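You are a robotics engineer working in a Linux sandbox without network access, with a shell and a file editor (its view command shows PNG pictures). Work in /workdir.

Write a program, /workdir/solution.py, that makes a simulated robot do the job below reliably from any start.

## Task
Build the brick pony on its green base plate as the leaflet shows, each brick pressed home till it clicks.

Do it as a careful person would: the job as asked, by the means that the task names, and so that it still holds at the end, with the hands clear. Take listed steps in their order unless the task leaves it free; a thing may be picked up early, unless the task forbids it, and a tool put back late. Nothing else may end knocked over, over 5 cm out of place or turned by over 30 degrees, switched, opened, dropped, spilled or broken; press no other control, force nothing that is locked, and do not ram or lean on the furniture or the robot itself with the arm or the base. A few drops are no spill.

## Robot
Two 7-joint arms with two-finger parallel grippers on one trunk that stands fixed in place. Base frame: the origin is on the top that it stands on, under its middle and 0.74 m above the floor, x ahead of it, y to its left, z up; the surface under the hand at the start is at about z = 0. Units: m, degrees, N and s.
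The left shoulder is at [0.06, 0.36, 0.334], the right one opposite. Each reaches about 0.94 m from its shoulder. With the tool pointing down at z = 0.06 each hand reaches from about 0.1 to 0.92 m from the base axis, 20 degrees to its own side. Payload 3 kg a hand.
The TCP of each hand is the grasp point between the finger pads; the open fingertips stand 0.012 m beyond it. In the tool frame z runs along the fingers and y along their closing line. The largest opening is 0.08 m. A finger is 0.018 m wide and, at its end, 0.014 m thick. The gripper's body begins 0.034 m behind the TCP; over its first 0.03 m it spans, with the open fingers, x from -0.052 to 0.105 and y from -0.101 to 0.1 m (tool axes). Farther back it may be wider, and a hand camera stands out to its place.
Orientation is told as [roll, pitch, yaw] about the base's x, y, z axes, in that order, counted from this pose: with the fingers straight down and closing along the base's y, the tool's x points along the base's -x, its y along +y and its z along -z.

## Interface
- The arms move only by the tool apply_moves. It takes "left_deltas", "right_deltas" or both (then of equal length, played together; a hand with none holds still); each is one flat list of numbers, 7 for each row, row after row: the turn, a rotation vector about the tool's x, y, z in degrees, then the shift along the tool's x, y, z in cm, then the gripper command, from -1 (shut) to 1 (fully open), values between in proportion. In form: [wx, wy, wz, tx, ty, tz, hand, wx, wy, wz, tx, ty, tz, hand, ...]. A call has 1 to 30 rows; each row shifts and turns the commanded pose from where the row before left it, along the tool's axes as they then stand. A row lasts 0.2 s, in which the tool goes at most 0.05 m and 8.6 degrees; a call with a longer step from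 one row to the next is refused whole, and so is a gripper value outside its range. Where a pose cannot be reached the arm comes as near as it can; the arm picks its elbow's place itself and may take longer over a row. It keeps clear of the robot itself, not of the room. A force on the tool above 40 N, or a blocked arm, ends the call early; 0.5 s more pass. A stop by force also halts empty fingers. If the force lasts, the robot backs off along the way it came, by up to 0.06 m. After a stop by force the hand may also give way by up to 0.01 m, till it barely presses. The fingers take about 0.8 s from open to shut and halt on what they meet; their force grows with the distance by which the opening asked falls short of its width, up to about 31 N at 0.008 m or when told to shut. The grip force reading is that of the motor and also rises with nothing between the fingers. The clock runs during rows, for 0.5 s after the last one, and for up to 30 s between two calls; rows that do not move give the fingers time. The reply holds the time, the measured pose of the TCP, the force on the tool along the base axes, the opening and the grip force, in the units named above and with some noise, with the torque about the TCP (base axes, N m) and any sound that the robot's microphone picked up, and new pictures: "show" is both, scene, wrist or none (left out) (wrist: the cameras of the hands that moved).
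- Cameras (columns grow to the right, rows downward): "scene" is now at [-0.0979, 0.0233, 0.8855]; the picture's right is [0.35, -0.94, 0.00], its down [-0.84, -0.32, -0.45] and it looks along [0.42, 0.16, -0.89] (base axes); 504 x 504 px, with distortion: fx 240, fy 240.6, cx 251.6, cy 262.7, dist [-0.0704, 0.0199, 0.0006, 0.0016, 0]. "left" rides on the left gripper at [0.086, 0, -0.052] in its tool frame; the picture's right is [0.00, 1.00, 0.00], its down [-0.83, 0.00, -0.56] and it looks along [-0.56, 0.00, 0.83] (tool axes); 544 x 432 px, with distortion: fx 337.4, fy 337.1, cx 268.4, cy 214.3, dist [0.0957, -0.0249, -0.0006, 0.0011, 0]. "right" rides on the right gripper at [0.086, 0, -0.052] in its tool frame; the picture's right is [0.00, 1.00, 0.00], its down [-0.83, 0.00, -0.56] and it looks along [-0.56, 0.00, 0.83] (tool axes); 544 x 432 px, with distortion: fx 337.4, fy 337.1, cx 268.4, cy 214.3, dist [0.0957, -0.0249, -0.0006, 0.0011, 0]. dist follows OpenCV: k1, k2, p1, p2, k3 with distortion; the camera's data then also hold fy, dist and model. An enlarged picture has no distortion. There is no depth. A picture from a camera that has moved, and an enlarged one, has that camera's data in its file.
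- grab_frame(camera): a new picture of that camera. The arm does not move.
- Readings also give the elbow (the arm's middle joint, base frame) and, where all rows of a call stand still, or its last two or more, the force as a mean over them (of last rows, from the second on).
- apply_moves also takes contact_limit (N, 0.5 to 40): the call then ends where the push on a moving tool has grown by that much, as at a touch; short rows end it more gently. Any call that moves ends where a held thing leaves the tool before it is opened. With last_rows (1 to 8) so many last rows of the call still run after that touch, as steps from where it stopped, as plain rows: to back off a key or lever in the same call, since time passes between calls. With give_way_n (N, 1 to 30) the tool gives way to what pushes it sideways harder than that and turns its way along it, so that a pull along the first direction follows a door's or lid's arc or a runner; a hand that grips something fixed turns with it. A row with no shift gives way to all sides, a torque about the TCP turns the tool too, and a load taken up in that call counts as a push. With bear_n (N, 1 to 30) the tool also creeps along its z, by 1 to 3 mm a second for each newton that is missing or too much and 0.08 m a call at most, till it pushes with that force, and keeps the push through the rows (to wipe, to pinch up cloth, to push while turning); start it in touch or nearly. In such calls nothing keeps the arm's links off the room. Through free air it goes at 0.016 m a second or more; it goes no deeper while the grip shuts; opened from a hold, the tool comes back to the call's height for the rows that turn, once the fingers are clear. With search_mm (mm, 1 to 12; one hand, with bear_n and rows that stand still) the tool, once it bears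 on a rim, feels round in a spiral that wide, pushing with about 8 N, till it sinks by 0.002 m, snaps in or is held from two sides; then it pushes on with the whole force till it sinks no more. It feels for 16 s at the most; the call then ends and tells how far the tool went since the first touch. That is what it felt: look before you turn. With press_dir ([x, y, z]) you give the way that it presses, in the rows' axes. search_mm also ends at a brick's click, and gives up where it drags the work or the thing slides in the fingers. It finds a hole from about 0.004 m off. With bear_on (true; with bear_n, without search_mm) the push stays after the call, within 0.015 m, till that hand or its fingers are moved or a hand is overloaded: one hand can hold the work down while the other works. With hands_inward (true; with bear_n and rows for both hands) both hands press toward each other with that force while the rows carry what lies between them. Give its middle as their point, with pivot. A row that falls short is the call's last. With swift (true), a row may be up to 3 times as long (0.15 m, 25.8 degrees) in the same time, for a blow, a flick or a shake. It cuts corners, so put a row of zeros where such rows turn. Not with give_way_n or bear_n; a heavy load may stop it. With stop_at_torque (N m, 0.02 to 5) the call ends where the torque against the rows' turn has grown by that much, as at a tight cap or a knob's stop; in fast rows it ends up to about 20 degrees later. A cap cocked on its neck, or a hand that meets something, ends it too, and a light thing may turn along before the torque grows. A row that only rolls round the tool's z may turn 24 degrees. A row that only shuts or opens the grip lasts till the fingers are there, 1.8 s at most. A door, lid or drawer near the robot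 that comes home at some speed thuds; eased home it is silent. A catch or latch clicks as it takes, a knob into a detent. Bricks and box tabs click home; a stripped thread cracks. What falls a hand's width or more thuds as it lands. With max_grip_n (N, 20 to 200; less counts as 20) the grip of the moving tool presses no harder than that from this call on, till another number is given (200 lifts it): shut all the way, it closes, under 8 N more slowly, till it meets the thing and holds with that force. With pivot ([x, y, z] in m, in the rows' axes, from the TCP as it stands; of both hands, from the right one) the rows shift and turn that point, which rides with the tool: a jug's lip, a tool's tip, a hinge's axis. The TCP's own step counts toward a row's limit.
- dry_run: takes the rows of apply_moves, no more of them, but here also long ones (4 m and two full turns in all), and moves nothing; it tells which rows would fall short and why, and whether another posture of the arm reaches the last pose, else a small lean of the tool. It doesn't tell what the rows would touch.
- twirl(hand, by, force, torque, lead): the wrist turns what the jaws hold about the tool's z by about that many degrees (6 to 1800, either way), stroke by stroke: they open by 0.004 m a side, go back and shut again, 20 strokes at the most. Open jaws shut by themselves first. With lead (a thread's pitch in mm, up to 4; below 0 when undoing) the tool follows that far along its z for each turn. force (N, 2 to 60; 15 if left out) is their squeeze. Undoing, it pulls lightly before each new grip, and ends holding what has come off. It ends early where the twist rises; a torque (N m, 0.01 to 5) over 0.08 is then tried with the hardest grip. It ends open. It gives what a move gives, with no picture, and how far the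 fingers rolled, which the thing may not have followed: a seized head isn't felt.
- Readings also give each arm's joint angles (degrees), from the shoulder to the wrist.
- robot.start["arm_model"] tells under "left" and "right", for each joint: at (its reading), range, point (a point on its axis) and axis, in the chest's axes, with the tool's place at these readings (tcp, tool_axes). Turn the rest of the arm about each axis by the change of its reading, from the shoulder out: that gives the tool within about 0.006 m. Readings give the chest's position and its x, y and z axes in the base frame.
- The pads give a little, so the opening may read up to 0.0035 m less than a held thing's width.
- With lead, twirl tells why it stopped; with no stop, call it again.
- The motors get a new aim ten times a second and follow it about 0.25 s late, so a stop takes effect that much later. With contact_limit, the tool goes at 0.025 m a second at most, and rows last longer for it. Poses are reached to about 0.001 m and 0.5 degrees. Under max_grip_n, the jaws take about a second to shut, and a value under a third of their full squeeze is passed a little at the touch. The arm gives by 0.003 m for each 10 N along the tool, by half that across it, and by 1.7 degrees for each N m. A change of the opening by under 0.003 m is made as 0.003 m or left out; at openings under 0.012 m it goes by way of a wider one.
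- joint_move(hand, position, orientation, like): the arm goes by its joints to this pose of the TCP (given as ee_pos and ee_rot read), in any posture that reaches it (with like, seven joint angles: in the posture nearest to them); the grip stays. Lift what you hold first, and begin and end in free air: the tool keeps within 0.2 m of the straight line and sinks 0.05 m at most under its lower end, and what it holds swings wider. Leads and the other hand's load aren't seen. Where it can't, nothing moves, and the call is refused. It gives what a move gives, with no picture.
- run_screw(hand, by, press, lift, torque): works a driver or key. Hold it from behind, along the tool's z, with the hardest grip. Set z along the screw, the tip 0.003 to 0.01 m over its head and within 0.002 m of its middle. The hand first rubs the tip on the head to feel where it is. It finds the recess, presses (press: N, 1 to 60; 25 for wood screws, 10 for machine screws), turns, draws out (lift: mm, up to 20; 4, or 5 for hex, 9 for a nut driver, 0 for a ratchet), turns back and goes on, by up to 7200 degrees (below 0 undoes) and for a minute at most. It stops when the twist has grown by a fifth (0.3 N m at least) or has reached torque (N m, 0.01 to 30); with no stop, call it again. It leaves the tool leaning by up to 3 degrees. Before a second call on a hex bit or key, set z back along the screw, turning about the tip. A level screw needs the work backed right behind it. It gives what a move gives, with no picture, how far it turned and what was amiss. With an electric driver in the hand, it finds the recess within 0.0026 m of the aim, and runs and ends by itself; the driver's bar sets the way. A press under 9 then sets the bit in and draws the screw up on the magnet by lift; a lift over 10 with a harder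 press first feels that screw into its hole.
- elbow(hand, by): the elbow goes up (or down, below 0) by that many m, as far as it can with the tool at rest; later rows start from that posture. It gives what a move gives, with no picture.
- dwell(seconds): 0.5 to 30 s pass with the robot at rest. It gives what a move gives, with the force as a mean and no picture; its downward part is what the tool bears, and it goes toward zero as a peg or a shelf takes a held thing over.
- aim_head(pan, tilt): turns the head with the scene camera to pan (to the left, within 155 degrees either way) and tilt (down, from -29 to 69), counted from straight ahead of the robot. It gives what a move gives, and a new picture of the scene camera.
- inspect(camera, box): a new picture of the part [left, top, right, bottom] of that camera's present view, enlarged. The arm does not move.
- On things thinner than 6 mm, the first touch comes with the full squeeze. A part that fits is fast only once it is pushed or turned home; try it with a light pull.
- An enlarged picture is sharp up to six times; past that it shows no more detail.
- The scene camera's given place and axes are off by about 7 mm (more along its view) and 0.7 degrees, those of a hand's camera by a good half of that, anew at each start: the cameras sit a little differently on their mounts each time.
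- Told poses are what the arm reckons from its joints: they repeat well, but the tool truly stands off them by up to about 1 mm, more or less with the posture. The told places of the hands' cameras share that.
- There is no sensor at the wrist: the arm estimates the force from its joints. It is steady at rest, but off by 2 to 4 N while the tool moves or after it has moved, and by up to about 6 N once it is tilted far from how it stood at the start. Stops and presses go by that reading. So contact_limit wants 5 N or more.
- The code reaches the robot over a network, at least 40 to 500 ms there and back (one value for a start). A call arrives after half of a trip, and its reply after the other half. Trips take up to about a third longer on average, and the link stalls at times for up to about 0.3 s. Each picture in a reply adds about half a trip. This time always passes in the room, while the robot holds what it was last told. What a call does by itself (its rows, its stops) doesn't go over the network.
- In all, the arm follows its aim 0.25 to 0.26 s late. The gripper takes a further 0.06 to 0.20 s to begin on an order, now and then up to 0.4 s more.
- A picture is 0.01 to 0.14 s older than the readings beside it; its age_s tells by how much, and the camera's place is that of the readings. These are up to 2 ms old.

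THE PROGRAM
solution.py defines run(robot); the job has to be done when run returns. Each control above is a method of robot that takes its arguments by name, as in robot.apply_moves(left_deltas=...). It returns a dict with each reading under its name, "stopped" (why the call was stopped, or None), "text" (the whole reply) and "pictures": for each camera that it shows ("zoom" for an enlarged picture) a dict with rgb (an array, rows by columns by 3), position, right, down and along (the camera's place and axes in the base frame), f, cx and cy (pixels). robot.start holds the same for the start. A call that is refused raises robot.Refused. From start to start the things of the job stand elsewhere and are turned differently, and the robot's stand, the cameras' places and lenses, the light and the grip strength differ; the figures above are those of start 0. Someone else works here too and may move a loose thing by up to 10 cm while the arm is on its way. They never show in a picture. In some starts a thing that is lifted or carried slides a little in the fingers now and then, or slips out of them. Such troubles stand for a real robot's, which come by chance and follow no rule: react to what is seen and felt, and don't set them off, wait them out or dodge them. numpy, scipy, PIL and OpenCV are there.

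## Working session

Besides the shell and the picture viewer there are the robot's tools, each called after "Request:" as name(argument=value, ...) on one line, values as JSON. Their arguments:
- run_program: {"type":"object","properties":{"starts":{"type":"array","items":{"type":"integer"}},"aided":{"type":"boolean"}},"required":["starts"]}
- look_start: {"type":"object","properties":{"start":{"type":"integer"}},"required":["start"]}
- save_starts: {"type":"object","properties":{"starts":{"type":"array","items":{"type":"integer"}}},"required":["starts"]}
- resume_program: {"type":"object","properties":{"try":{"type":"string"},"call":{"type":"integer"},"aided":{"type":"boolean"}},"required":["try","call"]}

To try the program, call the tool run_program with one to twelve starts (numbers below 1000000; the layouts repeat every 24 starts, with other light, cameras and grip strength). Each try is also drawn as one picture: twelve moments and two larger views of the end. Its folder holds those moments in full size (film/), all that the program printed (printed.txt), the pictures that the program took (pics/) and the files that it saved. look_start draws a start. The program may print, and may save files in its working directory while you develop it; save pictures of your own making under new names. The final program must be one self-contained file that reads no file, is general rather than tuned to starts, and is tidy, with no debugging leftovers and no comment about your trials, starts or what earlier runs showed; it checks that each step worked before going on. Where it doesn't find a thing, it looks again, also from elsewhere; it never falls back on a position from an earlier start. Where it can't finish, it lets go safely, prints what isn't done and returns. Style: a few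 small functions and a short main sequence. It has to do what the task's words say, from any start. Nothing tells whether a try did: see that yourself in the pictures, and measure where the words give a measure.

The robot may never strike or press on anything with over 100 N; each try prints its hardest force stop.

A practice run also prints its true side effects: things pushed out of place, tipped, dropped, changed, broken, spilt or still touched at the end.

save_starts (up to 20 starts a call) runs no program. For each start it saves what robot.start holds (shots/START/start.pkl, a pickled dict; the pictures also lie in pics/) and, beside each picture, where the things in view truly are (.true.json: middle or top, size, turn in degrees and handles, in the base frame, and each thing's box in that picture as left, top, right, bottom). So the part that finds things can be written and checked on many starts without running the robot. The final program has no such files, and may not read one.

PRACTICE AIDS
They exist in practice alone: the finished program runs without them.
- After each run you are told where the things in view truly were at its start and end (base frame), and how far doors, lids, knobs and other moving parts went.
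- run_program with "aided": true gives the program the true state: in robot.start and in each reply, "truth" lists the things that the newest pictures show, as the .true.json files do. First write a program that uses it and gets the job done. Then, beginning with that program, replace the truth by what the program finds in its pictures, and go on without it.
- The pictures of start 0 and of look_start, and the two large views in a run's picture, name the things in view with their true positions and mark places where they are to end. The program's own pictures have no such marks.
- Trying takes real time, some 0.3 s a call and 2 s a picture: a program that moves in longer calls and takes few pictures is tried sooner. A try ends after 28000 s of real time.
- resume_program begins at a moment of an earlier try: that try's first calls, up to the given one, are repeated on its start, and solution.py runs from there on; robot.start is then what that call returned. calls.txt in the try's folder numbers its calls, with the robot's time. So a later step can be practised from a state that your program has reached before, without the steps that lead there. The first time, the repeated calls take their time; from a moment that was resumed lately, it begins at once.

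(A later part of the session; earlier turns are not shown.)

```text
truly, at the end (base frame, m): green base plate middle [0.348, 0.15, 0.005], turned -101.0 degrees; orange round brick middle [0.392, 0.206, 0.018], turned -101.0 degrees; red round brick middle [0.304, 0.094, 0.018], turned -11.0 degrees; brown two-by-two brick middle [0.342, 0.119, 0.018], turned 169.0 degrees; brown two-by-two brick middle [0.355, 0.181, 0.018], turned 78.0 degrees; white two-by-two brick middle [0.342, 0.119, 0.037], turned 79.0 degrees; white two-by-two brick middle [0.355, 0.181, 0.037], turned 79.0 degrees; white two-by-six brick middle [0.349, 0.15, 0.057], turned 79.0 degrees; white two-by-three brick middle [0.341, 0.111, 0.076], turned -101.0 degrees; blue two-by-two brick middle [0.349, 0.15, 0.076], turned -101.0 degrees; white two-by-two brick middle [0.355, 0.181, 0.095], turned -12.0 degrees; pink two-by-two sloped brick middle [0.336, 0.087, 0.095], turned -101.0 degrees; yellow two-by-two building tile middle [0.349, 0.15, 0.087], turned -11.0 degrees; white two-by-two brick middle [0.355, 0.181, 0.076], turned -101.0 degrees; white two-by-three brick middle [0.357, 0.189, 0.114], turned 78.0 degrees; pink two-by-two sloped brick middle [0.352, 0.165, 0.133], turned -102.0 degrees
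 -0.51]
[118 1365] fly right [345.82 193.06 196.7    0.     0.   -11.53] trials 11 lack 0.0078 True h 0.07 [ 0.    0.    0.    0.01 -0.01  0.04  0.   -0.03  0.  ]
[119 1369] swung? [ 0.53 -0.   -0.41  0.02  1.55 -0.01] 0.60 0.57
[119 1369] held [ 0.02  0.01 -0.08  0.    0.09  0.  ] 0.57
[119 1369] plate [-1.4  -1.24  0.12  0.56 -0.06 -0.22] 0.74 near [ 0.02 -0.03  0.08] 0.73
[120 1373] plate [ 0.1   0.01  0.24  0.57 -0.1   0.02] 0.76 near [ 0.07 -0.09  0.08] 0.74
[120 1377]   miss 3 [-0.56 -0.36 -0.25] 0.00 [ 0.07 -0.19] [ 0.5 -0.3  1.2]
[120 1378]   push [-0.77  0.44  3.24  0.07 -0.09 -0.26] [1.  0.1 1.7]
[120 1379]   push [-0.74  0.43  2.94  0.07 -0.19 -0.26] [ 0.9 -0.4  3.5]
[120 1380]   push [-0.66  0.54  2.14  0.07 -0.19 -0.26] [ 0.8 -0.1  4.5]
[120 1381]   push [-0.46  0.58  1.44  0.07 -0.19 -0.26] [ 1.3 -0.4  4.4]
[120 1382] told ['heard: click']
[120 1382]   push [-0.07  0.64 -0.36  0.07 -0.19 -0.26] [ 1.5 -1.   4.7]
[120 1383] seen 0 [ 1.5 -1.1  4.6]
[120 1392] elbow 0.009 [36.2 30.8 30.4] [43.9 28.9 20.5] [60.51 27.1  -0.  ] [-0.16  0.04  0.06] 1.1
[121 1392] plate seen [348.51 149.63   0.29   0.3    0.09  78.32] 0.6873634765450953 0.4001861664262176
[121 1410] elbow 0.029 [-34.5 -45.1 -33.4] [-57.3 -38.4 -15.2] [-75.21 -37.33  -0.01] [-0.02  0.32 -0.  ] 1.4
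done 20 0 ................................................................................................................................................................................................................................................................................................................................................................................................................................................................................................................................................................................................................................................................................................................................................................................................................................................................................................................................................................................................................................................................................................................................................................................................................................................

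start 39: the program ran to its end; ended at 1460 s after 701 calls; force stops 0; side effects: none; picture: runs/026_start39/film.png
truly, at the start (base frame, m): green base plate middle [0.185, -0.197, 0.005], turned 22.0 degrees; orange round brick middle [0.435, -0.141, 0.012], turned -66.0 degrees; red round brick middle [0.324, 0.261, 0.012], turned 104.0 degrees; brown two-by-two brick middle [0.519, 0.118, 0.012], turned -9.0 degrees; brown two-by-two brick middle [0.208, 0.194, 0.012], turned -115.0 degrees; white two-by-two brick middle [0.404, -0.368, 0.012], turned -22.0 degrees; white two-by-two brick middle [0.344, -0.197, 0.012], turned -8.0 degrees; white two-by-six brick middle [0.349, -0.348, 0.012], turned 92.0 degrees; white two-by-three brick middle [0.268, 0.123, 0.012], turned 131.0 degrees; blue two-by-two brick middle [0.403, -0.256, 0.012], turned -22.0 degrees; white two-by-two brick middle [0.261, 0.006, 0.012], turned -123.0 degrees; pink two-by-two sloped brick middle [0.311, 0.192, 0.012], turned -87.0 degrees; yellow two-by-two building tile middle [0.276, -0.343, 0.003], turned 175.0 degrees; white two-by-two brick middle [0.143, 0.209, 0.012], turned -104.0 degrees; white two-by-three brick middle [0.329, -0.122, 0.012], turned 35.0 degrees; pink two-by-two sloped brick middle [0.41, -0.048, 0.012], turned -118.0 degrees
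truly, at the end (base frame, m): green base plate middle [0.385, -0.032, 0.005], turned 21.0 degrees; orange round brick middle [0.456, -0.038, 0.018], turned -69.0 degrees; red round brick middle [0.314, -0.026, 0.018], turned 111.0 degrees; brown two-by-two brick middle [0.415, -0.02, 0.018], turned -69.0 degrees; brown two-by-two brick middle [0.355, -0.044, 0.018], turned -159.0 degrees; white two-by-two brick middle [0.355, -0.044, 0.037], turned 21.0 degrees; white two-by-two brick middle [0.415, -0.02, 0.076], turned 21.0 degrees; white two-by-six brick middle [0.385, -0.032, 0.057], turned -159.0 degrees; white two-by-three brick middle [0.422, -0.017, 0.114], turned 21.0 degrees; blue two-by-two brick middle [0.385, -0.032, 0.076], turned 21.0 degrees; white two-by-two brick middle [0.415, -0.02, 0.037], turned -69.0 degrees; pink two-by-two sloped brick middle [0.4, -0.026, 0.134], turned -159.0 degrees; yellow two-by-two building tile middle [0.385, -0.032, 0.086], turned 111.0 degrees; white two-by-two brick middle [0.415, -0.02, 0.095], turned 21.0 degrees; white two-by-three brick middle [0.348, -0.047, 0.076], turned 21.0 degrees; pink two-by-two sloped brick middle [0.325, -0.055, 0.095], turned -159.0 degrees
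    0.   -141.36]
[110 1404] === step 19 white peg
[111 1404] pick white peg 0 left [300.    60.    18.     0.     0.   -51.36] hold [  0.   0.  18.   0.   0. -90.]
[112 1409] piece [ 0.36 -0.23  0.    0.   -0.   -1.67] 0.82
[112 1409] colours {'white': 0.25}
[112 1414] grip 0.0146 [-0.22 -0.36  0.1   0.1  -0.    0.33] [ 1.94 -0.52 -0.2 ]
[113 1420] swung? [ 1.03  0.11 -0.4  -0.05  1.09 -0.04] 0.62 0.57
[113 1420] held [ 0.59  0.07 -0.11 -0.05  0.14  0.  ] 0.57
[113 1420] plate [-1.87  1.54  0.2   0.24  0.28 -0.52] 0.77 near [ 0.11 -0.04  0.04] 0.79
[114 1424] plate [ 0.16  0.49 -0.14  0.32  0.14  0.04] 0.79 near [ 0.19 -0.07  0.04] 0.77
[114 1427]   miss 1 [-0.02  0.42  0.02] 0.00 [0.2 0.3] [0.3 0.5 0.2]
[114 1428]   push [ 0.16  0.12  2.98  0.1   0.3  -0.14] [0.2 0.  1.9]
[114 1430]   push [ 0.31  0.52  2.08  0.2   0.3  -0.14] [-0.1  0.9  4.4]
[114 1431]   push [ 0.39  0.16  0.98  0.2   0.3  -0.14] [-0.5  2.3  4. ]
[114 1432] told ['heard: click']
[114 1432]   push [ 0.47  0.34  0.28  0.2   0.3  -0.14] [-0.1  2.2  3.9]
[114 1434] seen 0 [-0.06  2.09  3.66]
[115 1440] plate seen [383.49 -31.38   0.68   0.05   0.45  20.84] 0.7527912901115029 0.4496511591818957
[115 1460] elbow 0.015 [-46.8 -41.6 -23.6] [-60.5 -38.7 -12.3] [-75.18 -37.37   0.  ] [ 0.3  -0.33  0.2 ] 1.4
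done 20 0 ................................................................................................................................................................................................................................................................................................................................................................................................................................................................................................................................................................................................................................................................................................................................................................................................................................................................................................................................................................................................................................................................................................................................................................................................................................................

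start 41: the program ran to its end; ended at 1714 s after 951 calls; force stops 2, the hardest at 40 N; side effects: none; picture: runs/026_start41/film.png
truly, at the start (base frame, m): green base plate middle [0.285, -0.188, 0.005], turned 83.0 degrees; orange round brick middle [0.29, 0.198, 0.012], turned 151.0 degrees; red round brick middle [0.33, 0.004, 0.012], turned -155.0 degrees; brown two-by-two brick middle [0.223, 0.07, 0.012], turned 36.0 degrees; brown two-by-two brick middle [0.367, 0.17, 0.012], turned -104.0 degrees; white two-by-two brick middle [0.364, -0.416, 0.012], turned 4.0 degrees; white two-by-two brick middle [0.168, -0.297, 0.012], turned -15.0 degrees; white two-by-three brick middle [0.303, 0.066, 0.012], turned -99.0 degrees; white two-by-two brick middle [0.161, -0.066, 0.012], turned -103.0 degrees; pink two-by-two sloped brick middle [0.436, 0.298, 0.012], turned 32.0 degrees; yellow two-by-two building tile middle [0.465, -0.112, 0.003], turned 129.0 degrees; white two-by-two brick middle [0.318, 0.387, 0.012], turned 164.0 degrees; white two-by-three brick middle [0.419, -0.031, 0.012], turned -96.0 degrees; pink two-by-two sloped brick middle [0.153, 0.118, 0.012], turned -163.0 degrees; white one-by-two brick middle [0.14, -0.195, 0.012], turned 119.0 degrees; white two-by-two sloped brick middle [0.334, -0.355, 0.012], turned 158.0 degrees
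truly, at the end (base frame, m): green base plate middle [0.39, -0.121, 0.005], turned 83.0 degrees; orange round brick middle [0.429, -0.061, 0.018], turned 83.0 degrees; red round brick middle [0.35, -0.181, 0.018], turned 173.0 degrees; brown two-by-two brick middle [0.394, -0.089, 0.018], turned -97.0 degrees; white two-by-two brick middle [0.394, -0.089, 0.095], turned -97.0 degrees; white two-by-two brick middle [0.394, -0.089, 0.076], turned 83.0 degrees; white two-by-six brick middle [0.39, -0.121, 0.057], turned -97.0 degrees; white two-by-three brick middle [0.386, -0.161, 0.076], turned -97.0 degrees; blue two-by-two brick middle [0.39, -0.121, 0.076], turned -7.0 degrees; pink two-by-two sloped brick middle [0.383, -0.184, 0.095], turned -97.0 degrees; yellow two-by-two building tile middle [0.391, -0.121, 0.087], turned 83.0 degrees; white two-by-two brick middle [0.394, -0.089, 0.037], turned 83.0 degrees; white two-by-three brick middle [0.396, -0.08, 0.114], turned -97.0 degrees; pink two-by-two sloped brick middle [0.393, -0.104, 0.134], turned -97.0 degrees; white one-by-two brick middle [0.396, -0.08, 0.134], turned 173.0 degrees; white two-by-two sloped brick middle [0.399, -0.056, 0.133], turned 82.0 degrees
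 push [ 0.51  0.26 -0.02 -0.26 -0.22 -0.03] [-1.5 -0.4 11.8]
[134 1622] seen 1 [ 0.3 -0.9  5.4]
[134 1624] again 19 7 1
[134 1633] borne [ 0.88  0.25 -5.1   0.    0.2  -0.12] [-1.09 -0.64  6.19] 1
[134 1635] again 2 1 1
[134 1645] borne [-1.12 -0.05 -4.99 -0.15  0.3  -0.22] [-3.25 -2.4  16.39] 1
[134 1647] again 3 7 1
[134 1647] fly right [392.16 -89.65 217.5    0.     0.    82.72] trials 9 lack 0.0080 True h 0.27 [ 0.02 -0.04  0.04  0.01  0.02 -0.01  0.    0.    0.  ]
[134 1657] told ['heard: pop']
[134 1657] borne [ 1.01 -0.41 -5.3  -0.1  -0.4  -0.22] [-1.8  -3.39 15.15] 2
[134 1659] again 19 7 2
[134 1667] borne [ 0.51  0.   -5.3  -0.1   0.2  -0.22] [-0.9  -1.7   6.37] 2
[134 1669] again 2 1 2
[134 1678] borne [-0.05  0.09 -5.21 -0.17  0.3  -0.32] [-2.54 -2.83 16.36] 2
[134 1680] again 3 7 2
[134 1680] fly right [392.16 -89.65 217.5    0.     0.    82.72] trials 9 lack 0.0082 True h 0.27 [ 0.05 -0.1   0.09  0.    0.    0.    0.01  0.04 -0.05]
[134 1691] borne [ 1.12 -0.5  -5.3  -0.1  -0.4  -0.22] [-2.61 -2.44 15.26] 2
Not done: a joint has not clicked
[135 1698] plate seen [ 388.85 -122.49    0.8     0.63    0.51   82.81] 0.7688733189757728 0.46305531327877747
[135 1714] elbow 0.051 [-25.6 -50.6 -39. ] [-57.1 -39.2 -15.3] [-75.16 -37.37   0.  ] [0.22 0.46 0.  ] 1.5
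done 20 2 ................................................................................................................................................................................................................................................................................................................................................................................................................................................................................................................................................................................................................................................................................................................................................................................................................................................................................................................................................................................................................................................................................................................................................................................................................................................

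start 42: the program ran to its end; ended at 1257 s after 731 calls; force stops 0; side effects: none; picture: runs/026_start42/film.png
truly, at the start (base frame, m): green base plate middle [0.411, -0.345, 0.005], turned -95.0 degrees; orange round brick middle [0.324, 0.004, 0.012], turned 69.0 degrees; red round brick middle [0.157, -0.093, 0.012], turned -45.0 degrees; brown two-by-two brick middle [0.457, 0.142, 0.012], turned 37.0 degrees; brown two-by-two brick middle [0.27, 0.185, 0.012], turned -154.0 degrees; white two-by-two brick middle [0.211, -0.18, 0.012], turned 46.0 degrees; white two-by-two brick middle [0.09, -0.183, 0.012], turned 120.0 degrees; white two-by-six brick middle [0.275, -0.384, 0.012], turned -28.0 degrees; white two-by-three brick middle [0.113, 0.119, 0.012], turned -140.0 degrees; blue two-by-two brick middle [0.245, -0.248, 0.012], turned -40.0 degrees; white two-by-two brick middle [0.351, 0.144, 0.012], turned 103.0 degrees; pink two-by-two sloped brick middle [0.306, -0.082, 0.012], turned -132.0 degrees; white two-by-two brick middle [0.416, 0.074, 0.012], turned -131.0 degrees; white two-by-three brick middle [0.395, -0.156, 0.012], turned -171.0 degrees; pink two-by-two sloped brick middle [0.211, 0.336, 0.012], turned 98.0 degrees; white one-by-two brick middle [0.183, 0.055, 0.012], turned -57.0 degrees
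truly, at the end (base frame, m): green base plate middle [0.413, -0.183, 0.005], turned -94.0 degrees; orange round brick middle [0.449, -0.121, 0.018], turned 86.0 degrees; red round brick middle [0.377, -0.245, 0.018], turned -4.0 degrees; brown two-by-two brick middle [0.411, -0.215, 0.018], turned -4.0 degrees; brown two-by-two brick middle [0.415, -0.151, 0.018], turned 176.0 degrees; white two-by-two brick middle [0.415, -0.151, 0.076], turned 86.0 degrees; white two-by-two brick middle [0.416, -0.151, 0.095], turned 177.0 degrees; white two-by-six brick middle [0.413, -0.183, 0.057], turned -94.0 degrees; white two-by-three brick middle [0.416, -0.143, 0.114], turned -93.0 degrees; blue two-by-two brick middle [0.414, -0.183, 0.076], turned -4.0 degrees; white two-by-two brick middle [0.415, -0.151, 0.037], turned 86.0 degrees; pink two-by-two sloped brick middle [0.41, -0.247, 0.095], turned -93.0 degrees; yellow two-by-two building tile middle [0.414, -0.183, 0.087], turned -4.0 degrees; white two-by-two brick middle [0.411, -0.215, 0.037], turned 176.0 degrees; white two-by-three brick middle [0.411, -0.223, 0.076], turned 86.0 degrees; pink two-by-two sloped brick middle [0.415, -0.167, 0.133], turned -93.0 degrees
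  0.    0.   -0.   -3.64] 0.89
[117 1212] colours {'white': 0.21}
[117 1217] grip 0.0148 [ 0.33  0.6  -0.3  -0.2   0.1  -0.19] [ 0.37 -0.82  0.82]
[118 1223] swung? [ 0.36 -0.26 -0.1   0.    0.44 -0.  ] 0.65 0.64
[118 1223] held [ 0.26 -0.27 -0.01 -0.02  0.08  0.  ] 0.64
[118 1223] plate [ 0.27 -0.1   0.44  0.11 -0.08 -0.03] 0.79 near [-0.02  0.    0.02] 0.79
[119 1226] plate [-0.08 -0.03  0.43  0.06 -0.01  0.07] 0.81 near [-0.01  0.01 -0.01] 0.79
[119 1228]   miss 1 [-0.22 -0.14  0.15] -0.00 [0.32 0.04] [-0.5  0.9  1.1]
[119 1229]   push [ 0.25 -0.21  2.65  0.32  0.04  0.11] [0.1 0.5 1.8]
[119 1230]   push [ 0.22 -0.21  2.65  0.32  0.14  0.11] [-0.6  0.1  3.6]
[119 1231]   push [ 0.32 -0.2   1.45  0.32  0.14  0.11] [-1.6 -1.   4.7]
[119 1232]   push [ 0.32 -0.2   0.45  0.32  0.14  0.11] [-1.3 -0.6  5.2]
[119 1233] told ['heard: click']
[119 1233]   push [ 0.13 -0.31 -0.35  0.32  0.14  0.11] [-1.3 -0.3  6.2]
[119 1234] seen 0 [-0.7 -0.2  4.9]
[120 1241] plate seen [ 413.7  -182.78    0.85    0.05   -0.15   86.71] 0.784383957391971 0.42334538819141115
[120 1254] short [-1.8  -2.41  0.9   0.   -0.1  -0.3 ] [ 0.77 -0.72 -0.35] [-35. -45. -33. 145. -23.  76.  22.]
[120 1257] elbow 0.029 [-34.9 -45.  -32.9] [-35.5 -44.8 -32.4] [-75.2  -37.32  -0.01] [-0.07  0.12 -0.  ] 1.8
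done 20 0 ................................................................................................................................................................................................................................................................................................................................................................................................................................................................................................................................................................................................................................................................................................................................................................................................................................................................................................................................................................................................................................................................................................................................................................................................................................................

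start 45: the program ran to its end; ended at 2401 s after 1168 calls; force stops 2, the hardest at 50 N; side effects: pony is still touched; pony is still touched; pony is still touched; picture: runs/026_start45/film.png
truly, at the start (base frame, m): green base plate middle [0.179, -0.039, 0.005], turned 9.0 degrees; orange round brick middle [0.415, 0.33, 0.012], turned -74.0 degrees; red round brick middle [0.444, -0.03, 0.012], turned -128.0 degrees; brown two-by-two brick middle [0.307, 0.476, 0.012], turned -138.0 degrees; brown two-by-two brick middle [0.473, 0.415, 0.012], turned 105.0 degrees; white two-by-two brick middle [0.338, -0.17, 0.012], turned -171.0 degrees; white two-by-two brick middle [0.247, -0.295, 0.012], turned -60.0 degrees; white two-by-six brick middle [0.136, 0.131, 0.012], turned -162.0 degrees; white two-by-three brick middle [0.182, 0.227, 0.012], turned -174.0 degrees; blue two-by-two brick middle [0.162, -0.282, 0.012], turned -75.0 degrees; white two-by-two brick middle [0.496, 0.304, 0.012], turned -71.0 degrees; pink two-by-two sloped brick middle [0.219, 0.062, 0.012], turned 90.0 degrees; yellow two-by-two building tile middle [0.299, -0.235, 0.003], turned 111.0 degrees; white two-by-three brick middle [0.239, 0.307, 0.012], turned 8.0 degrees; pink two-by-two sloped brick middle [0.203, 0.365, 0.012], turned -2.0 degrees; white one-by-two brick middle [0.415, 0.059, 0.012], turned 48.0 degrees
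truly, at the end (base frame, m): green base plate middle [0.465, -0.065, 0.005], turned -143.0 degrees; orange round brick middle [0.394, -0.078, 0.018], turned 37.0 degrees; red round brick middle [0.535, -0.052, 0.018], turned 37.0 degrees; brown two-by-two brick middle [0.439, -0.084, 0.018], turned 37.0 degrees; white two-by-two brick middle [0.44, -0.085, 0.076], turned -144.0 degrees; white two-by-six brick middle [0.465, -0.066, 0.057], turned 37.0 degrees; white two-by-three brick middle [0.498, -0.042, 0.076], turned -143.0 degrees; white two-by-two brick middle [0.44, -0.084, 0.038], turned 37.0 degrees; pink two-by-two sloped brick middle [0.517, -0.028, 0.095], turned 37.0 degrees; yellow two-by-two building tile middle [0.466, -0.065, 0.087], turned -54.0 degrees; white two-by-two brick middle [0.441, -0.084, 0.097], turned 126.0 degrees; white two-by-three brick middle [0.437, -0.088, 0.117], turned -144.0 degrees; pink two-by-two sloped brick middle [0.458, -0.072, 0.133], turned 36.0 degrees; white one-by-two brick middle [0.439, -0.086, 0.136], turned -54.0 degrees; white two-by-two sloped brick middle [0.42, -0.1, 0.139], turned -144.0 degrees; pink two-by-two building plate middle [0.447, -0.081, 0.148], turned -54.0 degrees
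9 0.08205315392633526
[241 2314] plate seen [ 328.05 -487.67   -0.44    0.12    0.5    60.73] 0.07751944702492132 0.07519970790048991
[242 2324] plate seen [ 254.63 -313.31   -1.5    -0.07    0.32  -74.63] 0.08519394615955661 0.09749887549986537
[244 2340] plate seen [353.31 -49.59   0.6    0.22   0.3  -37.7 ] 0.11165609148547788 0.09559783446801744
[244 2340] plate seen [ 587.37 -146.24   -0.39    0.16   -0.04   44.62] 0.06071431529668616 0.0657634493083239
[246 2363] plate seen [ 159.96 -420.33    0.6    -0.33   -0.35   50.67] 0.11014592239959492 0.12183666571980217
[249 2383] plate seen [ 261.96 -230.      1.14    1.37   -0.33  -61.22] 0.09458841493859753 0.07534590514440884
[249 2383] TROUBLE the base plate is nowhere to be seen
Not done: the last 3 pieces, because the base plate is nowhere to be seen
[249 2383] set down [439.68 -80.06  12.35   0.    -0.11  36.37] piece [ 440.    -80.01    0.02    0.06   -0.   -143.5 ]
[249 2400] told ['heard: pop, click, pop, pop, pop, pop, click, click', 'stopped in row 30 (right hand): the force on the tool passed its limit at 50 N (the readings are from after the stop); the commanded pose is now the measured one']
[249 2400] short [-12.44   4.67 -57.79   0.11   0.59   0.77] [-2.  -0.1  1.1] [  3.  13.  31. 141. -15.  28.  11.]
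done 17 5 ................................................................................................................................................................................................................................................................................................................................................................................................................................................................................................................................................................................................................................................................................................................................................................................................................................................................................................................................................................................................................................................................................................................................................................................................................................................

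start 48: the program ran to its end; ended at 2182 s after 1038 calls; force stops 2, the hardest at 40 N; side effects: none; picture: runs/026_start48/film.png
truly, at the start (base frame, m): green base plate middle [0.072, 0.21, 0.005], turned 1.0 degrees; orange round brick middle [0.4, 0.135, 0.012], turned -102.0 degrees; red round brick middle [0.465, 0.188, 0.012], turned -171.0 degrees; brown two-by-two brick middle [0.288, 0.391, 0.012], turned -32.0 degrees; white two-by-two brick middle [0.16, -0.012, 0.012], turned 124.0 degrees; white two-by-two brick middle [0.198, -0.201, 0.012], turned 48.0 degrees; white two-by-six brick middle [0.184, 0.078, 0.012], turned 80.0 degrees; white two-by-three brick middle [0.302, 0.279, 0.012], turned 128.0 degrees; blue two-by-two brick middle [0.26, 0.081, 0.012], turned -58.0 degrees; white two-by-two brick middle [0.464, 0.346, 0.012], turned -8.0 degrees; pink two-by-two sloped brick middle [0.3, 0.64, 0.012], turned 67.0 degrees; yellow two-by-two building tile middle [0.37, 0.027, 0.003], turned -171.0 degrees; white two-by-two brick middle [0.374, 0.229, 0.012], turned 58.0 degrees; pink two-by-two sloped brick middle [0.424, 0.422, 0.012], turned -2.0 degrees; white one-by-two brick middle [0.373, 0.602, 0.012], turned -2.0 degrees; white two-by-two sloped brick middle [0.107, -0.072, 0.012], turned -44.0 degrees
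truly, at the end (base frame, m): green base plate middle [0.262, 0.034, 0.005], turned -4.0 degrees; orange round brick middle [0.324, -0.003, 0.018], turned -94.0 degrees; red round brick middle [0.201, 0.071, 0.018], turned 176.0 degrees; brown two-by-two brick middle [0.294, 0.032, 0.018], turned -4.0 degrees; brown two-by-two brick middle [0.23, 0.036, 0.018], turned 176.0 degrees; white two-by-two brick middle [0.231, 0.036, 0.037], turned 86.0 degrees; white two-by-two brick middle [0.294, 0.032, 0.095], turned -4.0 degrees; white two-by-six brick middle [0.262, 0.034, 0.057], turned 176.0 degrees; white two-by-three brick middle [0.222, 0.037, 0.076], turned 176.0 degrees; blue two-by-two brick middle [0.262, 0.034, 0.076], turned -94.0 degrees; white two-by-two brick middle [0.294, 0.032, 0.076], turned -4.0 degrees; pink two-by-two sloped brick middle [0.278, 0.033, 0.133], turned 176.0 degrees; yellow two-by-two building tile middle [0.263, 0.034, 0.086], turned 176.0 degrees; white two-by-two brick middle [0.294, 0.032, 0.037], turned -4.0 degrees; white two-by-three brick middle [0.302, 0.031, 0.114], turned 176.0 degrees; pink two-by-two sloped brick middle [0.198, 0.039, 0.095], turned 175.0 degrees
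] seen 0 [ 0.6 -0.5  4.3]
[184 2112] === step 19 white peg
[185 2112] pick white peg 0 left [401.68 520.99  18.    -0.    -0.    -0.6 ] hold [  0.   0.  18.   0.   0. -90.]
[185 2125] elbow 0.045 [-27.1 -49.  -38.3] [-56.2 -38.7 -15.9] [-75.23 -37.35  -0.01] [0.17 0.26 0.3 ] 1.6
[186 2134] piece [ 1.21 -1.91  0.    0.   -0.   -1.36] 0.66
[186 2134] colours {'white': 0.21}
[186 2139] grip 0.0148 [ 0.42 -0.47 -1.2   0.3  -0.1   0.25] [ 1.76 -1.47 -0.52]
[187 2147] swung? [ 0.92  0.03 -0.4  -0.06  1.63  0.06] 0.58 0.54
[187 2147] held [-0.2  -0.09  0.42 -0.02  0.09  0.  ] 0.54
[187 2147] plate [ 0.42  2.73  0.72  0.38  0.33 -0.44] 0.73 near [ 0.12 -0.08  0.1 ] 0.74
[188 2151] plate [-0.06 -0.11  0.54  0.31  0.32 -0.02] 0.76 near [ 0.21 -0.21  0.15] 0.74
[188 2153]   miss 1 [-0.14 -0.21 -0.16] 0.00 [-0.22 -0.31] [ 1.5  0.1 -0.6]
[188 2154]   push [ 0.22  0.04  2.86 -0.23 -0.31 -0.17] [1.2 0.4 2.9]
[188 2156]   push [ 0.34 -0.15  2.06 -0.22 -0.31 -0.27] [1.  0.3 3. ]
[188 2157]   push [ 0.33  0.04  0.96 -0.22 -0.31 -0.27] [1.3 0.  3.2]
[188 2158] told ['heard: click']
[188 2158]   push [ 0.55 -0.05  0.06 -0.22 -0.31 -0.27] [1.2 0.1 3.4]
[188 2159] seen 0 [1.21 0.11 3.52]
[189 2165] plate seen [261.    35.71   1.11   0.26   0.32  -4.43] 0.7124480870540344 0.4124186572547682
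done 20 0 ................................................................................................................................................................................................................................................................................................................................................................................................................................................................................................................................................................................................................................................................................................................................................................................................................................................................................................................................................................................................................................................................................................................................................................................................................................................
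```

```bash
cd /workdir; for s in 34 35 36 39 41 42 45 48; do echo "== $s"; grep -E "TROUBLE|pop|stopped|thud|Not done|slide|fish" runs/026_start$s/printed.txt | cut -c1-200; done
```

```text
== 34
[12 104] slide left [ 395.88 -260.14   24.5     0.      0.    115.2 ] [0.01 0.11 0.  ]
[49 538] TROUBLE the blue piece is not where it was
== 35
[12 111] slide right [188.47 163.8   24.5    0.     0.   -18.11] [ 0.04 -0.16  0.  ]
[97 1125] told ['heard: pop']
== 36
[14 217] TROUBLE the red piece is not where it was
[20 352] slide left [213.74 325.31  27.31   0.    46.    19.66] [ 0.14 -0.18  0.  ]
[72 856] told ['heard: pop']
[73 870] told ['heard: pop']
== 39
[14 233] slide left [ 184.92 -197.32   26.42    0.     15.      2.3 ] [0.2  0.17 0.  ]
[32 450] told ['heard: pop']
[80 1033] TROUBLE the fingers missed the white piece
== 41
[13 168] slide left [ 284.1  -188.47   24.5     0.      0.    122.45] [0.1  0.07 0.  ]
[31 379] told ['stopped in row 2 (right hand): the force on the tool passed its limit at 40 N (the readings are from after the stop); the commanded pose is now the measured one']
[33 397] told ['heard: click', 'stopped in row 2 (right hand): the force on the tool passed its limit at 40 N (the readings are from after the stop); the commanded pose is now the measured one']
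[41 510] told ['heard: thud', 'stopped in row 4 (right hand): the held thing left the tool; the commanded pose is now the measured one']
[41 510] TROUBLE the piece has slipped out of the fingers
[88 1023] told ['stopped in row 16 (left hand): the held thing left the tool; the commanded pose is now the measured one']
[88 1023] TROUBLE the piece has slipped out of the fingers
[111 1227] told ['heard: pop']
[128 1561] told ['heard: pop']
[134 1657] told ['heard: pop']
Not done: a joint has not clicked
== 42
[14 200] slide left [ 411.76 -344.56   24.5     0.      0.    125.02] [-0.    0.16  0.  ]
[76 826] told ['stopped in row 4 (left hand): the held thing left the tool; the commanded pose is now the measured one']
[76 826] TROUBLE the piece has slipped out of the fingers
[99 1048] told ["stopped in row 5 (left hand): the force on the tool changed by as much as was asked; the commanded pose now lies on the row's line, as far along as the tool got"]
== 45
[23 188] slide left [178.59 -38.88  26.42  -0.    15.     8.95] [0.08 0.01 0.  ]
[23 228] told ['stopped in row 2 (left hand): the force on the tool passed its limit at 43 N (the readings are from after the stop); the commanded pose is now the measured one']
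[34 307] TROUBLE the brown piece is not where it was
[44 370] fish brown 2x2 6 3 [339.59 -69.93   2.   342.47 -69.93   4.88] 0
[132 1270] told ['heard: pop']
[141 1413] TROUBLE the pony is not where it was
[154 1528] told ['heard: pop']
[167 1640] told ['heard: pop']
[168 1640] TROUBLE the base plate is nowhere to be seen
[195 1899] TROUBLE the base plate is nowhere to be seen
[222 2150] TROUBLE the base plate is nowhere to be seen
[249 2383] TROUBLE the base plate is nowhere to be seen
Not done: the last 3 pieces, because the base plate is nowhere to be seen
[249 2400] told ['heard: pop, click, pop, pop, pop, pop, click, click', 'stopped in row 30 (right hand): the force on the tool passed its limit at 50 N (the readings are from after the stop); the comm
== 48
[14 223] told ["stopped in row 7 (right hand): the force on the tool changed by as much as was asked; the commanded pose now lies on the row's line, as far along as the tool got"]
[15 253] TROUBLE the white piece is not where it was
[20 316] slide left [ 71.86 210.32  27.31  -0.    46.   -59.03] [ 0.19 -0.18  0.  ]
[27 405] told ['stopped in row 8 (left hand): the held thing left the tool; the commanded pose is now the measured one']
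[27 405] TROUBLE the piece has slipped out of the fingers
[39 490] fish orange round 6 848 [368.11  41.09   2.   398.11  68.09  32.  ] 1880
[41 527] told ["stopped in row 7 (left hand): the force on the tool changed by as much as was asked; the commanded pose now lies on the row's line, as far along as the tool got"]
[63 767] told ['stopped in row 4 (left hand): the held thing left the tool; the commanded pose is now the measured one']
[63 767] TROUBLE the piece has slipped out of the fingers
[69 816] told ['stopped in row 16 (left hand): the held thing left the tool; the commanded pose is now the measured one']
[69 816] TROUBLE the piece has slipped out of the fingers
[92 1031] told ['stopped in row 7 (right hand): the force on the tool passed its limit at 40 N (the readings are from after the stop); the commanded pose is now the measured one']
[98 1083] told ['heard: click', 'stopped in row 2 (right hand): the force on the tool passed its limit at 40 N (the readings are from after the stop); the commanded pose is now the measured one']
[125 1387] told ['heard: thud', 'stopped in row 9 (left hand): the held thing left the tool; the commanded pose is now the measured one']
[125 1387] TROUBLE the piece has slipped out of the fingers
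[138 1560] told ['stopped in row 4 (right hand): the held thing left the tool; the commanded pose is now the measured one']
[138 1560] TROUBLE the piece has slipped out of the fingers
[165 1921] told ['heard: thud', 'stopped in row 21 (left hand): the held thing left the tool; the commanded pose is now the measured one']
[165 1921] TROUBLE the piece has slipped out of the fingers
```

View /workdir/runs/026_start45/film.png

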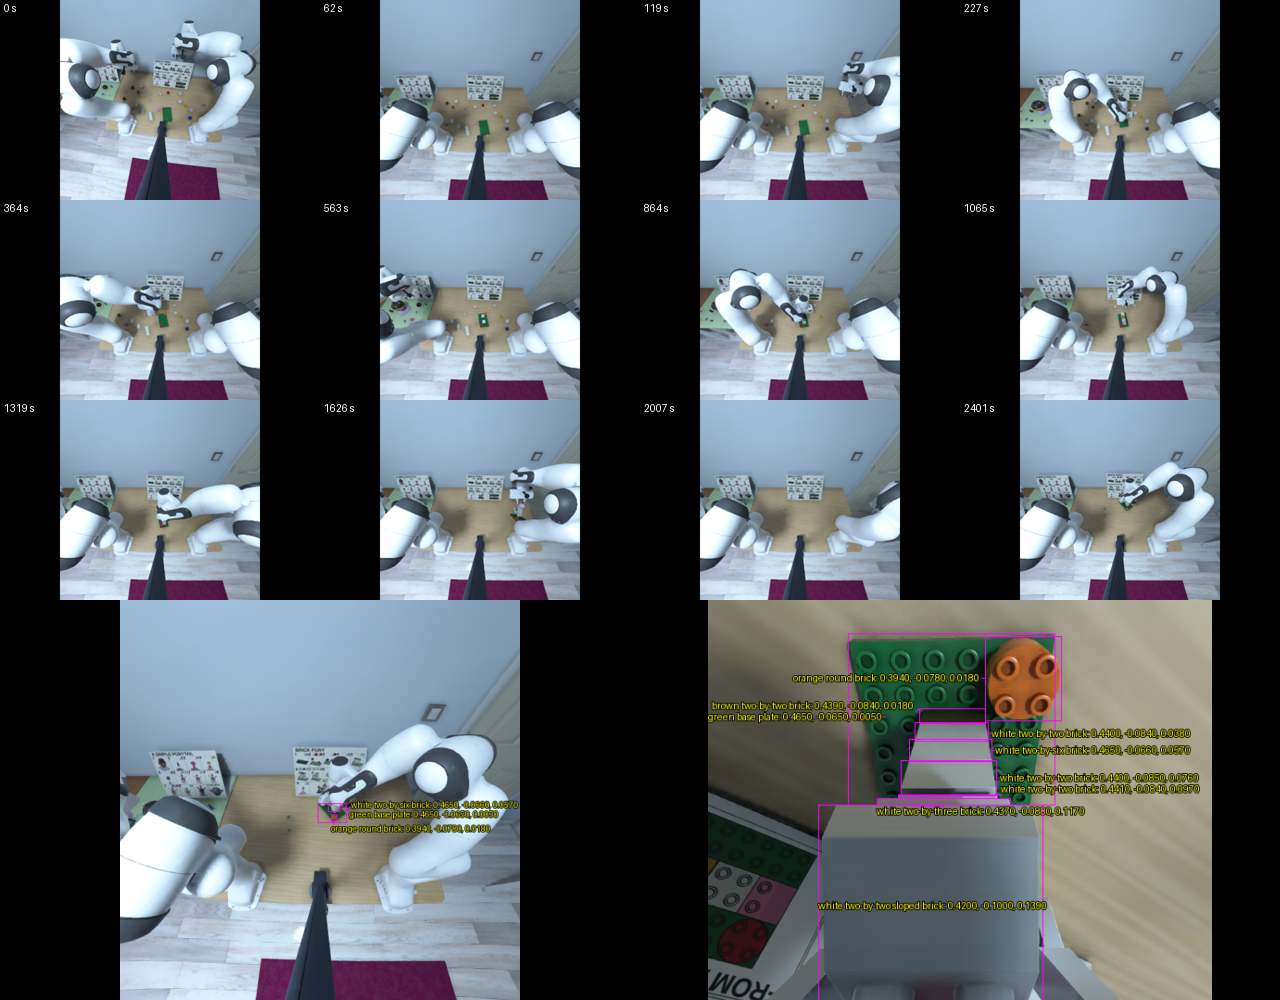

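```bash
cd /workdir && awk '/=== step 15/{f=1} f' runs/026_start45/printed.txt | cut -c1-150 | head -130
```

```text
[121 1144] === step 15 pink slope
[122 1144] pick pink slope 0 left [206.31 366.34  19.38   0.    56.    -2.51] hold [ 3.5   0.   19.38  0.   56.    0.  ]
[122 1156] elbow 0.028 [-35.7 -44.8 -32.3] [-57.8 -38.6 -14.7] [-75.18 -37.29  -0.01] [ 0.08  0.29 -0.1 ] 1.4
[123 1166] piece [ 0.56 -1.13  0.   -0.   -0.    0.35] 0.93
[123 1166] colours {'white': 0.0, 'pink': 0.98}
[123 1171] grip 0.0311 [ 0.39  0.01  0.44  0.    0.1  -0.13] [-1.83  0.33  2.94]
[123 1172] set down [206.51 100.95  19.3   -0.    56.     8.35] piece [202.47 100.36   0.     0.     0.     8.35]
[123 1179] elbow 0.010 [-2.2 29.5 34.1] [ 7.3 27.  25.7] [15.83 25.53 18.2 ] [-0.03 -0.01  0.14] 1.2
[123 1184] === step 15 pink slope
[124 1184] pick pink slope 0 right [ 196.53   99.49   18.      0.      0.   -171.65] hold [ -6.   0.  18.   0.   0. 180.]
[124 1194] elbow 0.009 [-51.7 -39.9 -20. ] [-58.5 -38.6 -14.4] [-75.11 -37.33   0.01] [-0.03  0.1   0.  ] 1.1
[125 1207] piece [-1.45 -0.3   0.   -0.   -0.    0.08] 0.85
[125 1207] colours {'white': 0.0, 'pink': 0.96}
[125 1212] grip 0.0311 [-0.61  0.37 -0.3  -0.    0.1   0.07] [ 1.59 -0.9   0.33]
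[126 1225] held [-0.19 -0.18  0.33  0.04  0.06  0.33] 0.83
[126 1225] plate [ 0.44  0.78  0.45  0.02 -0.01  0.22] 0.77 near [-0.68 -0.02  0.04] 0.73
[127 1228] plate [-0.1  -0.21  0.48  0.03 -0.   -0.01] 0.80 near [-0.2  -0.01  0.04] 0.80
[127 1230]   miss 1 [ 0.32 -0.54  0.32] 0.13 [ 0.09 -0.07] [ 0.2 -2.1  1.6]
[127 1231]   push [ 0.04 -0.25  4.17  0.1   0.03 -0.03] [-1.2 -2.5  7.4]
[127 1232]   push [ 0.04 -0.25  4.17  0.1   0.03 -0.03] [-2.  -2.3 10.6]
[127 1233]   push [-0.09 -0.23  4.16  0.1   0.13 -0.03] [-3.3 -4.6 15. ]
[128 1235] plate [ 0.32  0.12  0.6  -0.    0.02  0.01] 0.81 near [-0.2   0.03 -0.01] 0.79
[128 1237]   miss 1 [ 0.59 -0.02  0.37] 0.09 [ 0.08 -0.04] [ 0.  -2.1 -0.1]
[128 1238]   push [-0.93 -0.04  2.33  0.08 -0.04 -0.09] [-0.7 -0.8  2.9]
[128 1239]   push [-0.95 -0.65  1.43  0.08 -0.04 -0.09] [-0.9 -2.3  5.2]
[128 1240] told ['heard: click']
[128 1240]   push [-1.01 -0.39 -0.27  0.18 -0.04  0.01] [-1.8 -3.2  7.4]
[128 1241] seen 0 [-1.4  0.1  4.1]
[128 1243] === step 16 white slope
[129 1243] pick white slope 0 right [ 443.35 -172.68   18.     -0.     -0.    -52.52] hold [-6.  0. 18.  0.  0.  0.]
[130 1251] piece [ 0.73  0.11  0.    0.   -0.    0.  ] 0.93
[130 1251] colours {'white': 0.24, 'pink': 0.0}
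[130 1256] grip 0.0311 [ 0.34 -0.23 -0.3  -0.1  -0.2  -0.28] [ 0.2  -1.17  1.15]
[131 1262] held [ 0.46 -0.16  0.05 -0.11  0.21 -0.43] 0.85
[131 1262] plate [ 0.33  0.26  0.72  0.05  0.22 -0.01] 0.82 near [-0.01  0.02 -0.02] 0.88
[132 1265] plate [-0.09 -0.2   0.48  0.03  0.24  0.  ] 0.81 near [-0.01  0.   -0.02] 0.91
[132 1267]   miss 1 [ 0.49  0.21 -0.12] 0.23 [ 0.25 -0.11] [ 1.1 -1.5 -0.5]
[132 1268]   push [ 0.71 -0.39  3.81  0.15 -0.01 -0.23] [-1.4 -2.5  6.5]
[132 1269]   push [ 1.03 -0.37  3.81  0.05 -0.01 -0.13] [-1.  -3.3  9.1]
[132 1270] told ['heard: pop']
[132 1270]   push [ 1.91 -0.03  4.02  0.05 -0.01 -0.13] [ 0.  -3.8 12. ]
[133 1272] plate [-2.58 -0.61  1.15  0.09  0.99  0.24] 0.79 near [-0.04  0.02 -0.  ] 0.88
[133 1274]   miss 1 [-0.58  0.1  -0.57] -0.01 [-0.31 -0.69] [ 0.  -1.2  0.2]
[133 1275]   push [-0.29 -0.05  3.17 -0.31 -0.69  0.02] [ 0.2 -0.1  2.3]
[133 1276]   push [-0.26 -0.05  1.97 -0.31 -0.69  0.02] [ 0.2 -1.   3.9]
[133 1277]   push [-0.43  0.08  1.06 -0.31 -0.69 -0.08] [ 0.1 -1.   4.4]
[133 1278] told ['heard: click']
[133 1278]   push [-0.1   0.24 -0.04 -0.21 -0.59 -0.08] [ 0.7 -1.9  6.7]
[133 1280]   push [ 0.2   0.36 -0.05 -0.31 -0.49  0.02] [-0.4 -4.4 13.7]
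[133 1280]   push [ 0.42  0.42 -0.14 -0.31 -0.49  0.02] [-0.7 -2.3 15.8]
[133 1282] seen 1 [ 1.1 -1.   4. ]
[133 1284] again 16 12 1
[133 1292] borne [ 1.22  0.12 -5.    0.1  -0.3   0.25] [-0.2  -2.33  9.5 ] 1
[133 1294] again 2 6 1
[133 1310] borne [-0.05 -1.18 -4.3   0.1  -0.2   0.05] [-1.39 -3.29 15.01] 1
[133 1312] again 3 12 1
[133 1327] borne [ 0.75  0.84 -3.7  -0.1   0.3   0.05] [-3.86 -3.63 16.21] 1
[133 1329] === step 17 pink plate
[134 1329] pick pink plate 0 right [ 332.62 -442.16   14.52    0.     15.    -56.  ] hold [  0.     0.    14.52   0.    15.   -90.  ]
[135 1336] piece [-0.13 -1.26  0.   -0.   -0.    0.57] 0.93
[135 1336] colours {'pink': 0.98}
[135 1341] grip 0.0308 [-0.04  0.05  0.38  0.24 -0.1   0.22] [ 0.54 -2.32  1.52]
[135 1342] set down [420.04  20.05  14.9    0.    15.    46.53] piece [420.    20.     0.     0.     0.   136.53]
[135 1353] elbow 0.011 [17.5 34.1 29.2] [25.3 32.1 21.2] [46.52 30.08 -0.  ] [-0.06  0.21 -0.02] 1.1
[135 1358] === step 17 pink plate
[136 1358] pick pink plate 0 right [ 420.     20.     12.6     0.      0.   -133.47] hold [  0.    0.   12.6   0.    0.  180. ]
[136 1373] elbow 0.023 [ 2.3 33.  40.5] [24.  26.1 20.2] [46.52 24.32 -0.  ] [ 0.29  0.28 -0.2 ] 1.3
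[137 1373] piece [-0.48  0.34  0.    0.    0.    0.  ] 0.88
[137 1373] colours {'pink': 0.96}
[137 1378] grip 0.0308 [-0.7   0.14  0.4   0.2  -0.3   0.16] [-0.13 -0.21  1.75]
[138 1383] held [ 0.14 -0.15  0.26 -0.06  0.11  0.13] 0.81
[138 1383] plate [ 0.7   0.44  0.35 -0.19  0.01  0.26] 0.63 near [2.35 0.04 0.05] 0.67
[139 1387] plate [ 0.01  0.   -0.01 -0.18 -0.2  -0.05] 0.68 near [3.47 0.06 0.02] 0.87
[139 1387]   miss 0 [ 0.58  0.39 -0.59] -0.06 [-0.16  0.27] [-0.1 -0.7  0.5]
[139 1389]   push [ 0.81  0.84  5.1  -0.16  0.37  0.06] [-1.3 -2.2  5.5]
[139 1390]   push [ 1.06  1.19  5.1  -0.16  0.47  0.16] [-3.1 -4.5 10.8]
[139 1391]   push [ 1.16  1.17  4.9  -0.16  0.47  0.16] [-4.  -3.1 12.9]
[139 1392]   push [ 1.25  1.16  4.6  -0.16  0.47  0.16] [-4.5 -4.  15.4]
[139 1393]   push [ 1.06  1.12  3.9  -0.06  0.37  0.16] [-4.3 -5.  15.4]
[139 1394]   push [ 0.9   1.24  3.7  -0.16  0.27  0.06] [-2.8 -5.9 18.5]
[140 1396] plate [ 0.97 -0.19  1.78 -0.32 -0.04 -0.49] 0.73 near [ 0.1  -0.03  0.04] 0.88
[140 1402]   miss 2 [-0.26  0.18  0.1 ] -0.02 [-0.04 -0.33] [-0.2 -0.8  0.9]
[140 1403]   push [ 0.15 -0.12  2.6  -0.04 -0.33  0.02] [-0.4 -0.4  2.3]
[140 1404]   push [ 0.58  0.01  1.3  -0.04 -0.33  0.02] [-0.2 -0.9  5.5]
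[140 1405]   push [ 0.86  0.26  1.3  -0.04 -0.43  0.02] [-1.6 -2.7 10.2]
[140 1406]   push [ 0.99  0.47  0.21  0.06 -0.43  0.12] [-2.5 -2.4 12.8]
[140 1407]   push [ 0.54  0.65 -1.09 -0.04 -0.53  0.12] [-1.3 -3.9 15.4]
[140 1408]   push [ 0.79  0.41 -1.2   0.06 -0.53  0.12] [-2.8 -2.7 16.4]
[140 1409]   push [ 1.01  0.4  -1.2   0.16 -0.63  0.12] [-2.2 -4.3 21.5]
[140 1410]   push [ 1.01  0.4  -1.2   0.16 -0.63  0.12] [-2.2 -4.  21.4]
[140 1411]   push [ 1.05  0.5  -1.3   0.16 -0.73  0.12] [-2.7 -4.9 24.1]
[141 1413] plate [-4.81 -0.66  5.8  -0.52  0.1   0.22] 0.54
[141 1413] TROUBLE the pony is not where it was
[146 1441] plate seen [ 311.39 -151.78   -0.13    0.22    0.08  -53.75] 0.0854898568443809 0.08116562533377757
[147 1452] plate seen [ 179.18 -321.46    0.99    0.24    0.49  -80.97] 0.12451888651655445 0.11802606514597144
[148 1464] plate seen [ 236.7  -496.37   -0.29    0.2     0.07   58.47] 0.08038008033249498 0.08312256922734686
[150 1485] plate seen [ 249.17 -127.45    2.12   -0.06    0.15  -36.68] 0.06384699504673466 0.06357999360571027
[152 1500] plate seen [ 228.78 -425.82    0.75   -0.43    0.46   76.61] 0.08570159357340928 0.09064001149648963
[154 1519] plate seen [ 205.48 -214.2     0.63   -0.91   -0.24  -39.65] 0.09827004949339957 0.12074858932715495
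[154 1528] told ['heard: pop']
[156 1533] plate seen [ 230.11 -401.4    -2.28   -0.08   -0.19   82.63] 0.07841025362740169 0.09052366359160328
[157 1542] plate seen [ 238.99 -551.49   -0.19   -0.02   -0.09   41.9 ] 0.09702781662047695 0.11598132512258032
[160 1569] plate seen [370.85 -87.59   4.18  -0.82  -0.2  -45.77] 0.12945136377475533 0.11773506881244826
[160 1569] plate seen [ 583.12 -145.99    0.92   -0.19    0.14   44.45] 0.06607721031714092 0.07147830928030474
[161 1582] plate seen [ 232.99 -302.78    1.6     0.59   -0.56  -70.86] 0.07671670193123664 0.06748217417369014
[162 1591] plate seen [ 329.43 -476.82   -1.25    0.12   -0.24   65.72] 0.08465439535394914 0.10259395580280252
[163 1612] elbow 0.008 [ 12.3 -18.4  45. ] [ 17.7 -17.   39.9] [ 58.99 -12.57  -0.01] [-0.07  0.    0.07] 1.0
[165 1616] plate seen [ 261.24 -240.55    4.18    0.73   -0.22  -60.72] 0.10520824792181999 0.08407904370470125
[167 1630] plate seen [ 152.87 -425.53    1.72   -0.44    0.22   50.9 ] 0.1156247535700614 0.11523178781791642
[167 1640] told ['heard: pop']
[168 1640] plate seen [  89.86 -392.62    2.63   -0.74   -0.51    2.7 ] 0.11084271010636743 0.11539328116539271
[168 1640] TROUBLE the base plate is nowhere to be seen
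[173 1678] plate seen [ 244.74 -457.02   -2.27    0.05   -0.43   57.75] 0.06878586369275214 0.06606512828677732
[174 1690] plate seen [ 183.29 -331.38   -0.79   -0.18   -0.21   97.87] 0.0979116244141563 0.11203699067416652
[176 1705] plate seen [ 328.39 -145.24    2.13   -1.04   -0.35  -52.8 ] 0.08520800008239247 0.09502900484034252
[177 1717] plate seen [ 120.45 -421.69    1.63   -0.87   -0.03   28.11] 0.1200248215905831 0.12416526463532164
[178 1727] plate seen [ 221.94 -388.33    2.01   -0.58    0.16   77.62] 0.09436936562286034 0.09205238810864613
[179 1736] plate seen [ 130.29 -314.01    0.1     0.16   -0.47  -63.6 ] 0.10959036010089851 0.10482915798599401
[180 1747] plate seen [ 221.56 -108.81    2.47   -0.46    0.27  -35.71] 0.07673222209685683 0.08206618043429166
[182 1768] plate seen [ 230.04 -547.63   -1.19   -0.03    0.28   42.92] 0.08086181773962922 0.07246744542274777
[183 1778] plate seen [ 218.99 -360.19   -0.93   -0.79    0.04   82.06] 0.10041503471261046 0.07296636438121881
[184 1791] plate seen [ 177.89 -192.95   -0.56    0.84   -0.67  -40.16] 0.07914067304229076 0.0771586066706165
[185 1803] plate seen [ 395.42 -251.94   -0.99    0.19    0.16  -70.24] 0.07524529516974061 0.06695663748805439
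[187 1822] plate seen [ 333.75 -472.54   -1.13    0.38   -0.7    65.  ] 0.09613991469345332 0.10772773485934997
[188 1832] plate seen [ 236.09 -300.26    1.78    0.9    -0.08  -71.79] 0.0832372509232321 0.07580892454911813
[190 1849] plate seen [354.35 -54.08  -2.49  -0.08   0.2  -41.46] 0.10429458462627786 0.08715156077738975
[190 1849] plate seen [ 585.67 -146.94    0.79   -0.68    0.25   44.55] 0.07149183678766521 0.07811867690282724
[191 1869] plate seen [  73.1  -390.54    0.81    0.48   -0.19    3.44] 0.10343544877563583 0.10338207406691308
[192 1880] plate seen [ 155.97 -425.03    1.18   -0.29    0.15   50.94] 0.11836017477680036 0.1372946183726543
[195 1899] TROUBLE the base plate is nowhere to be seen
```

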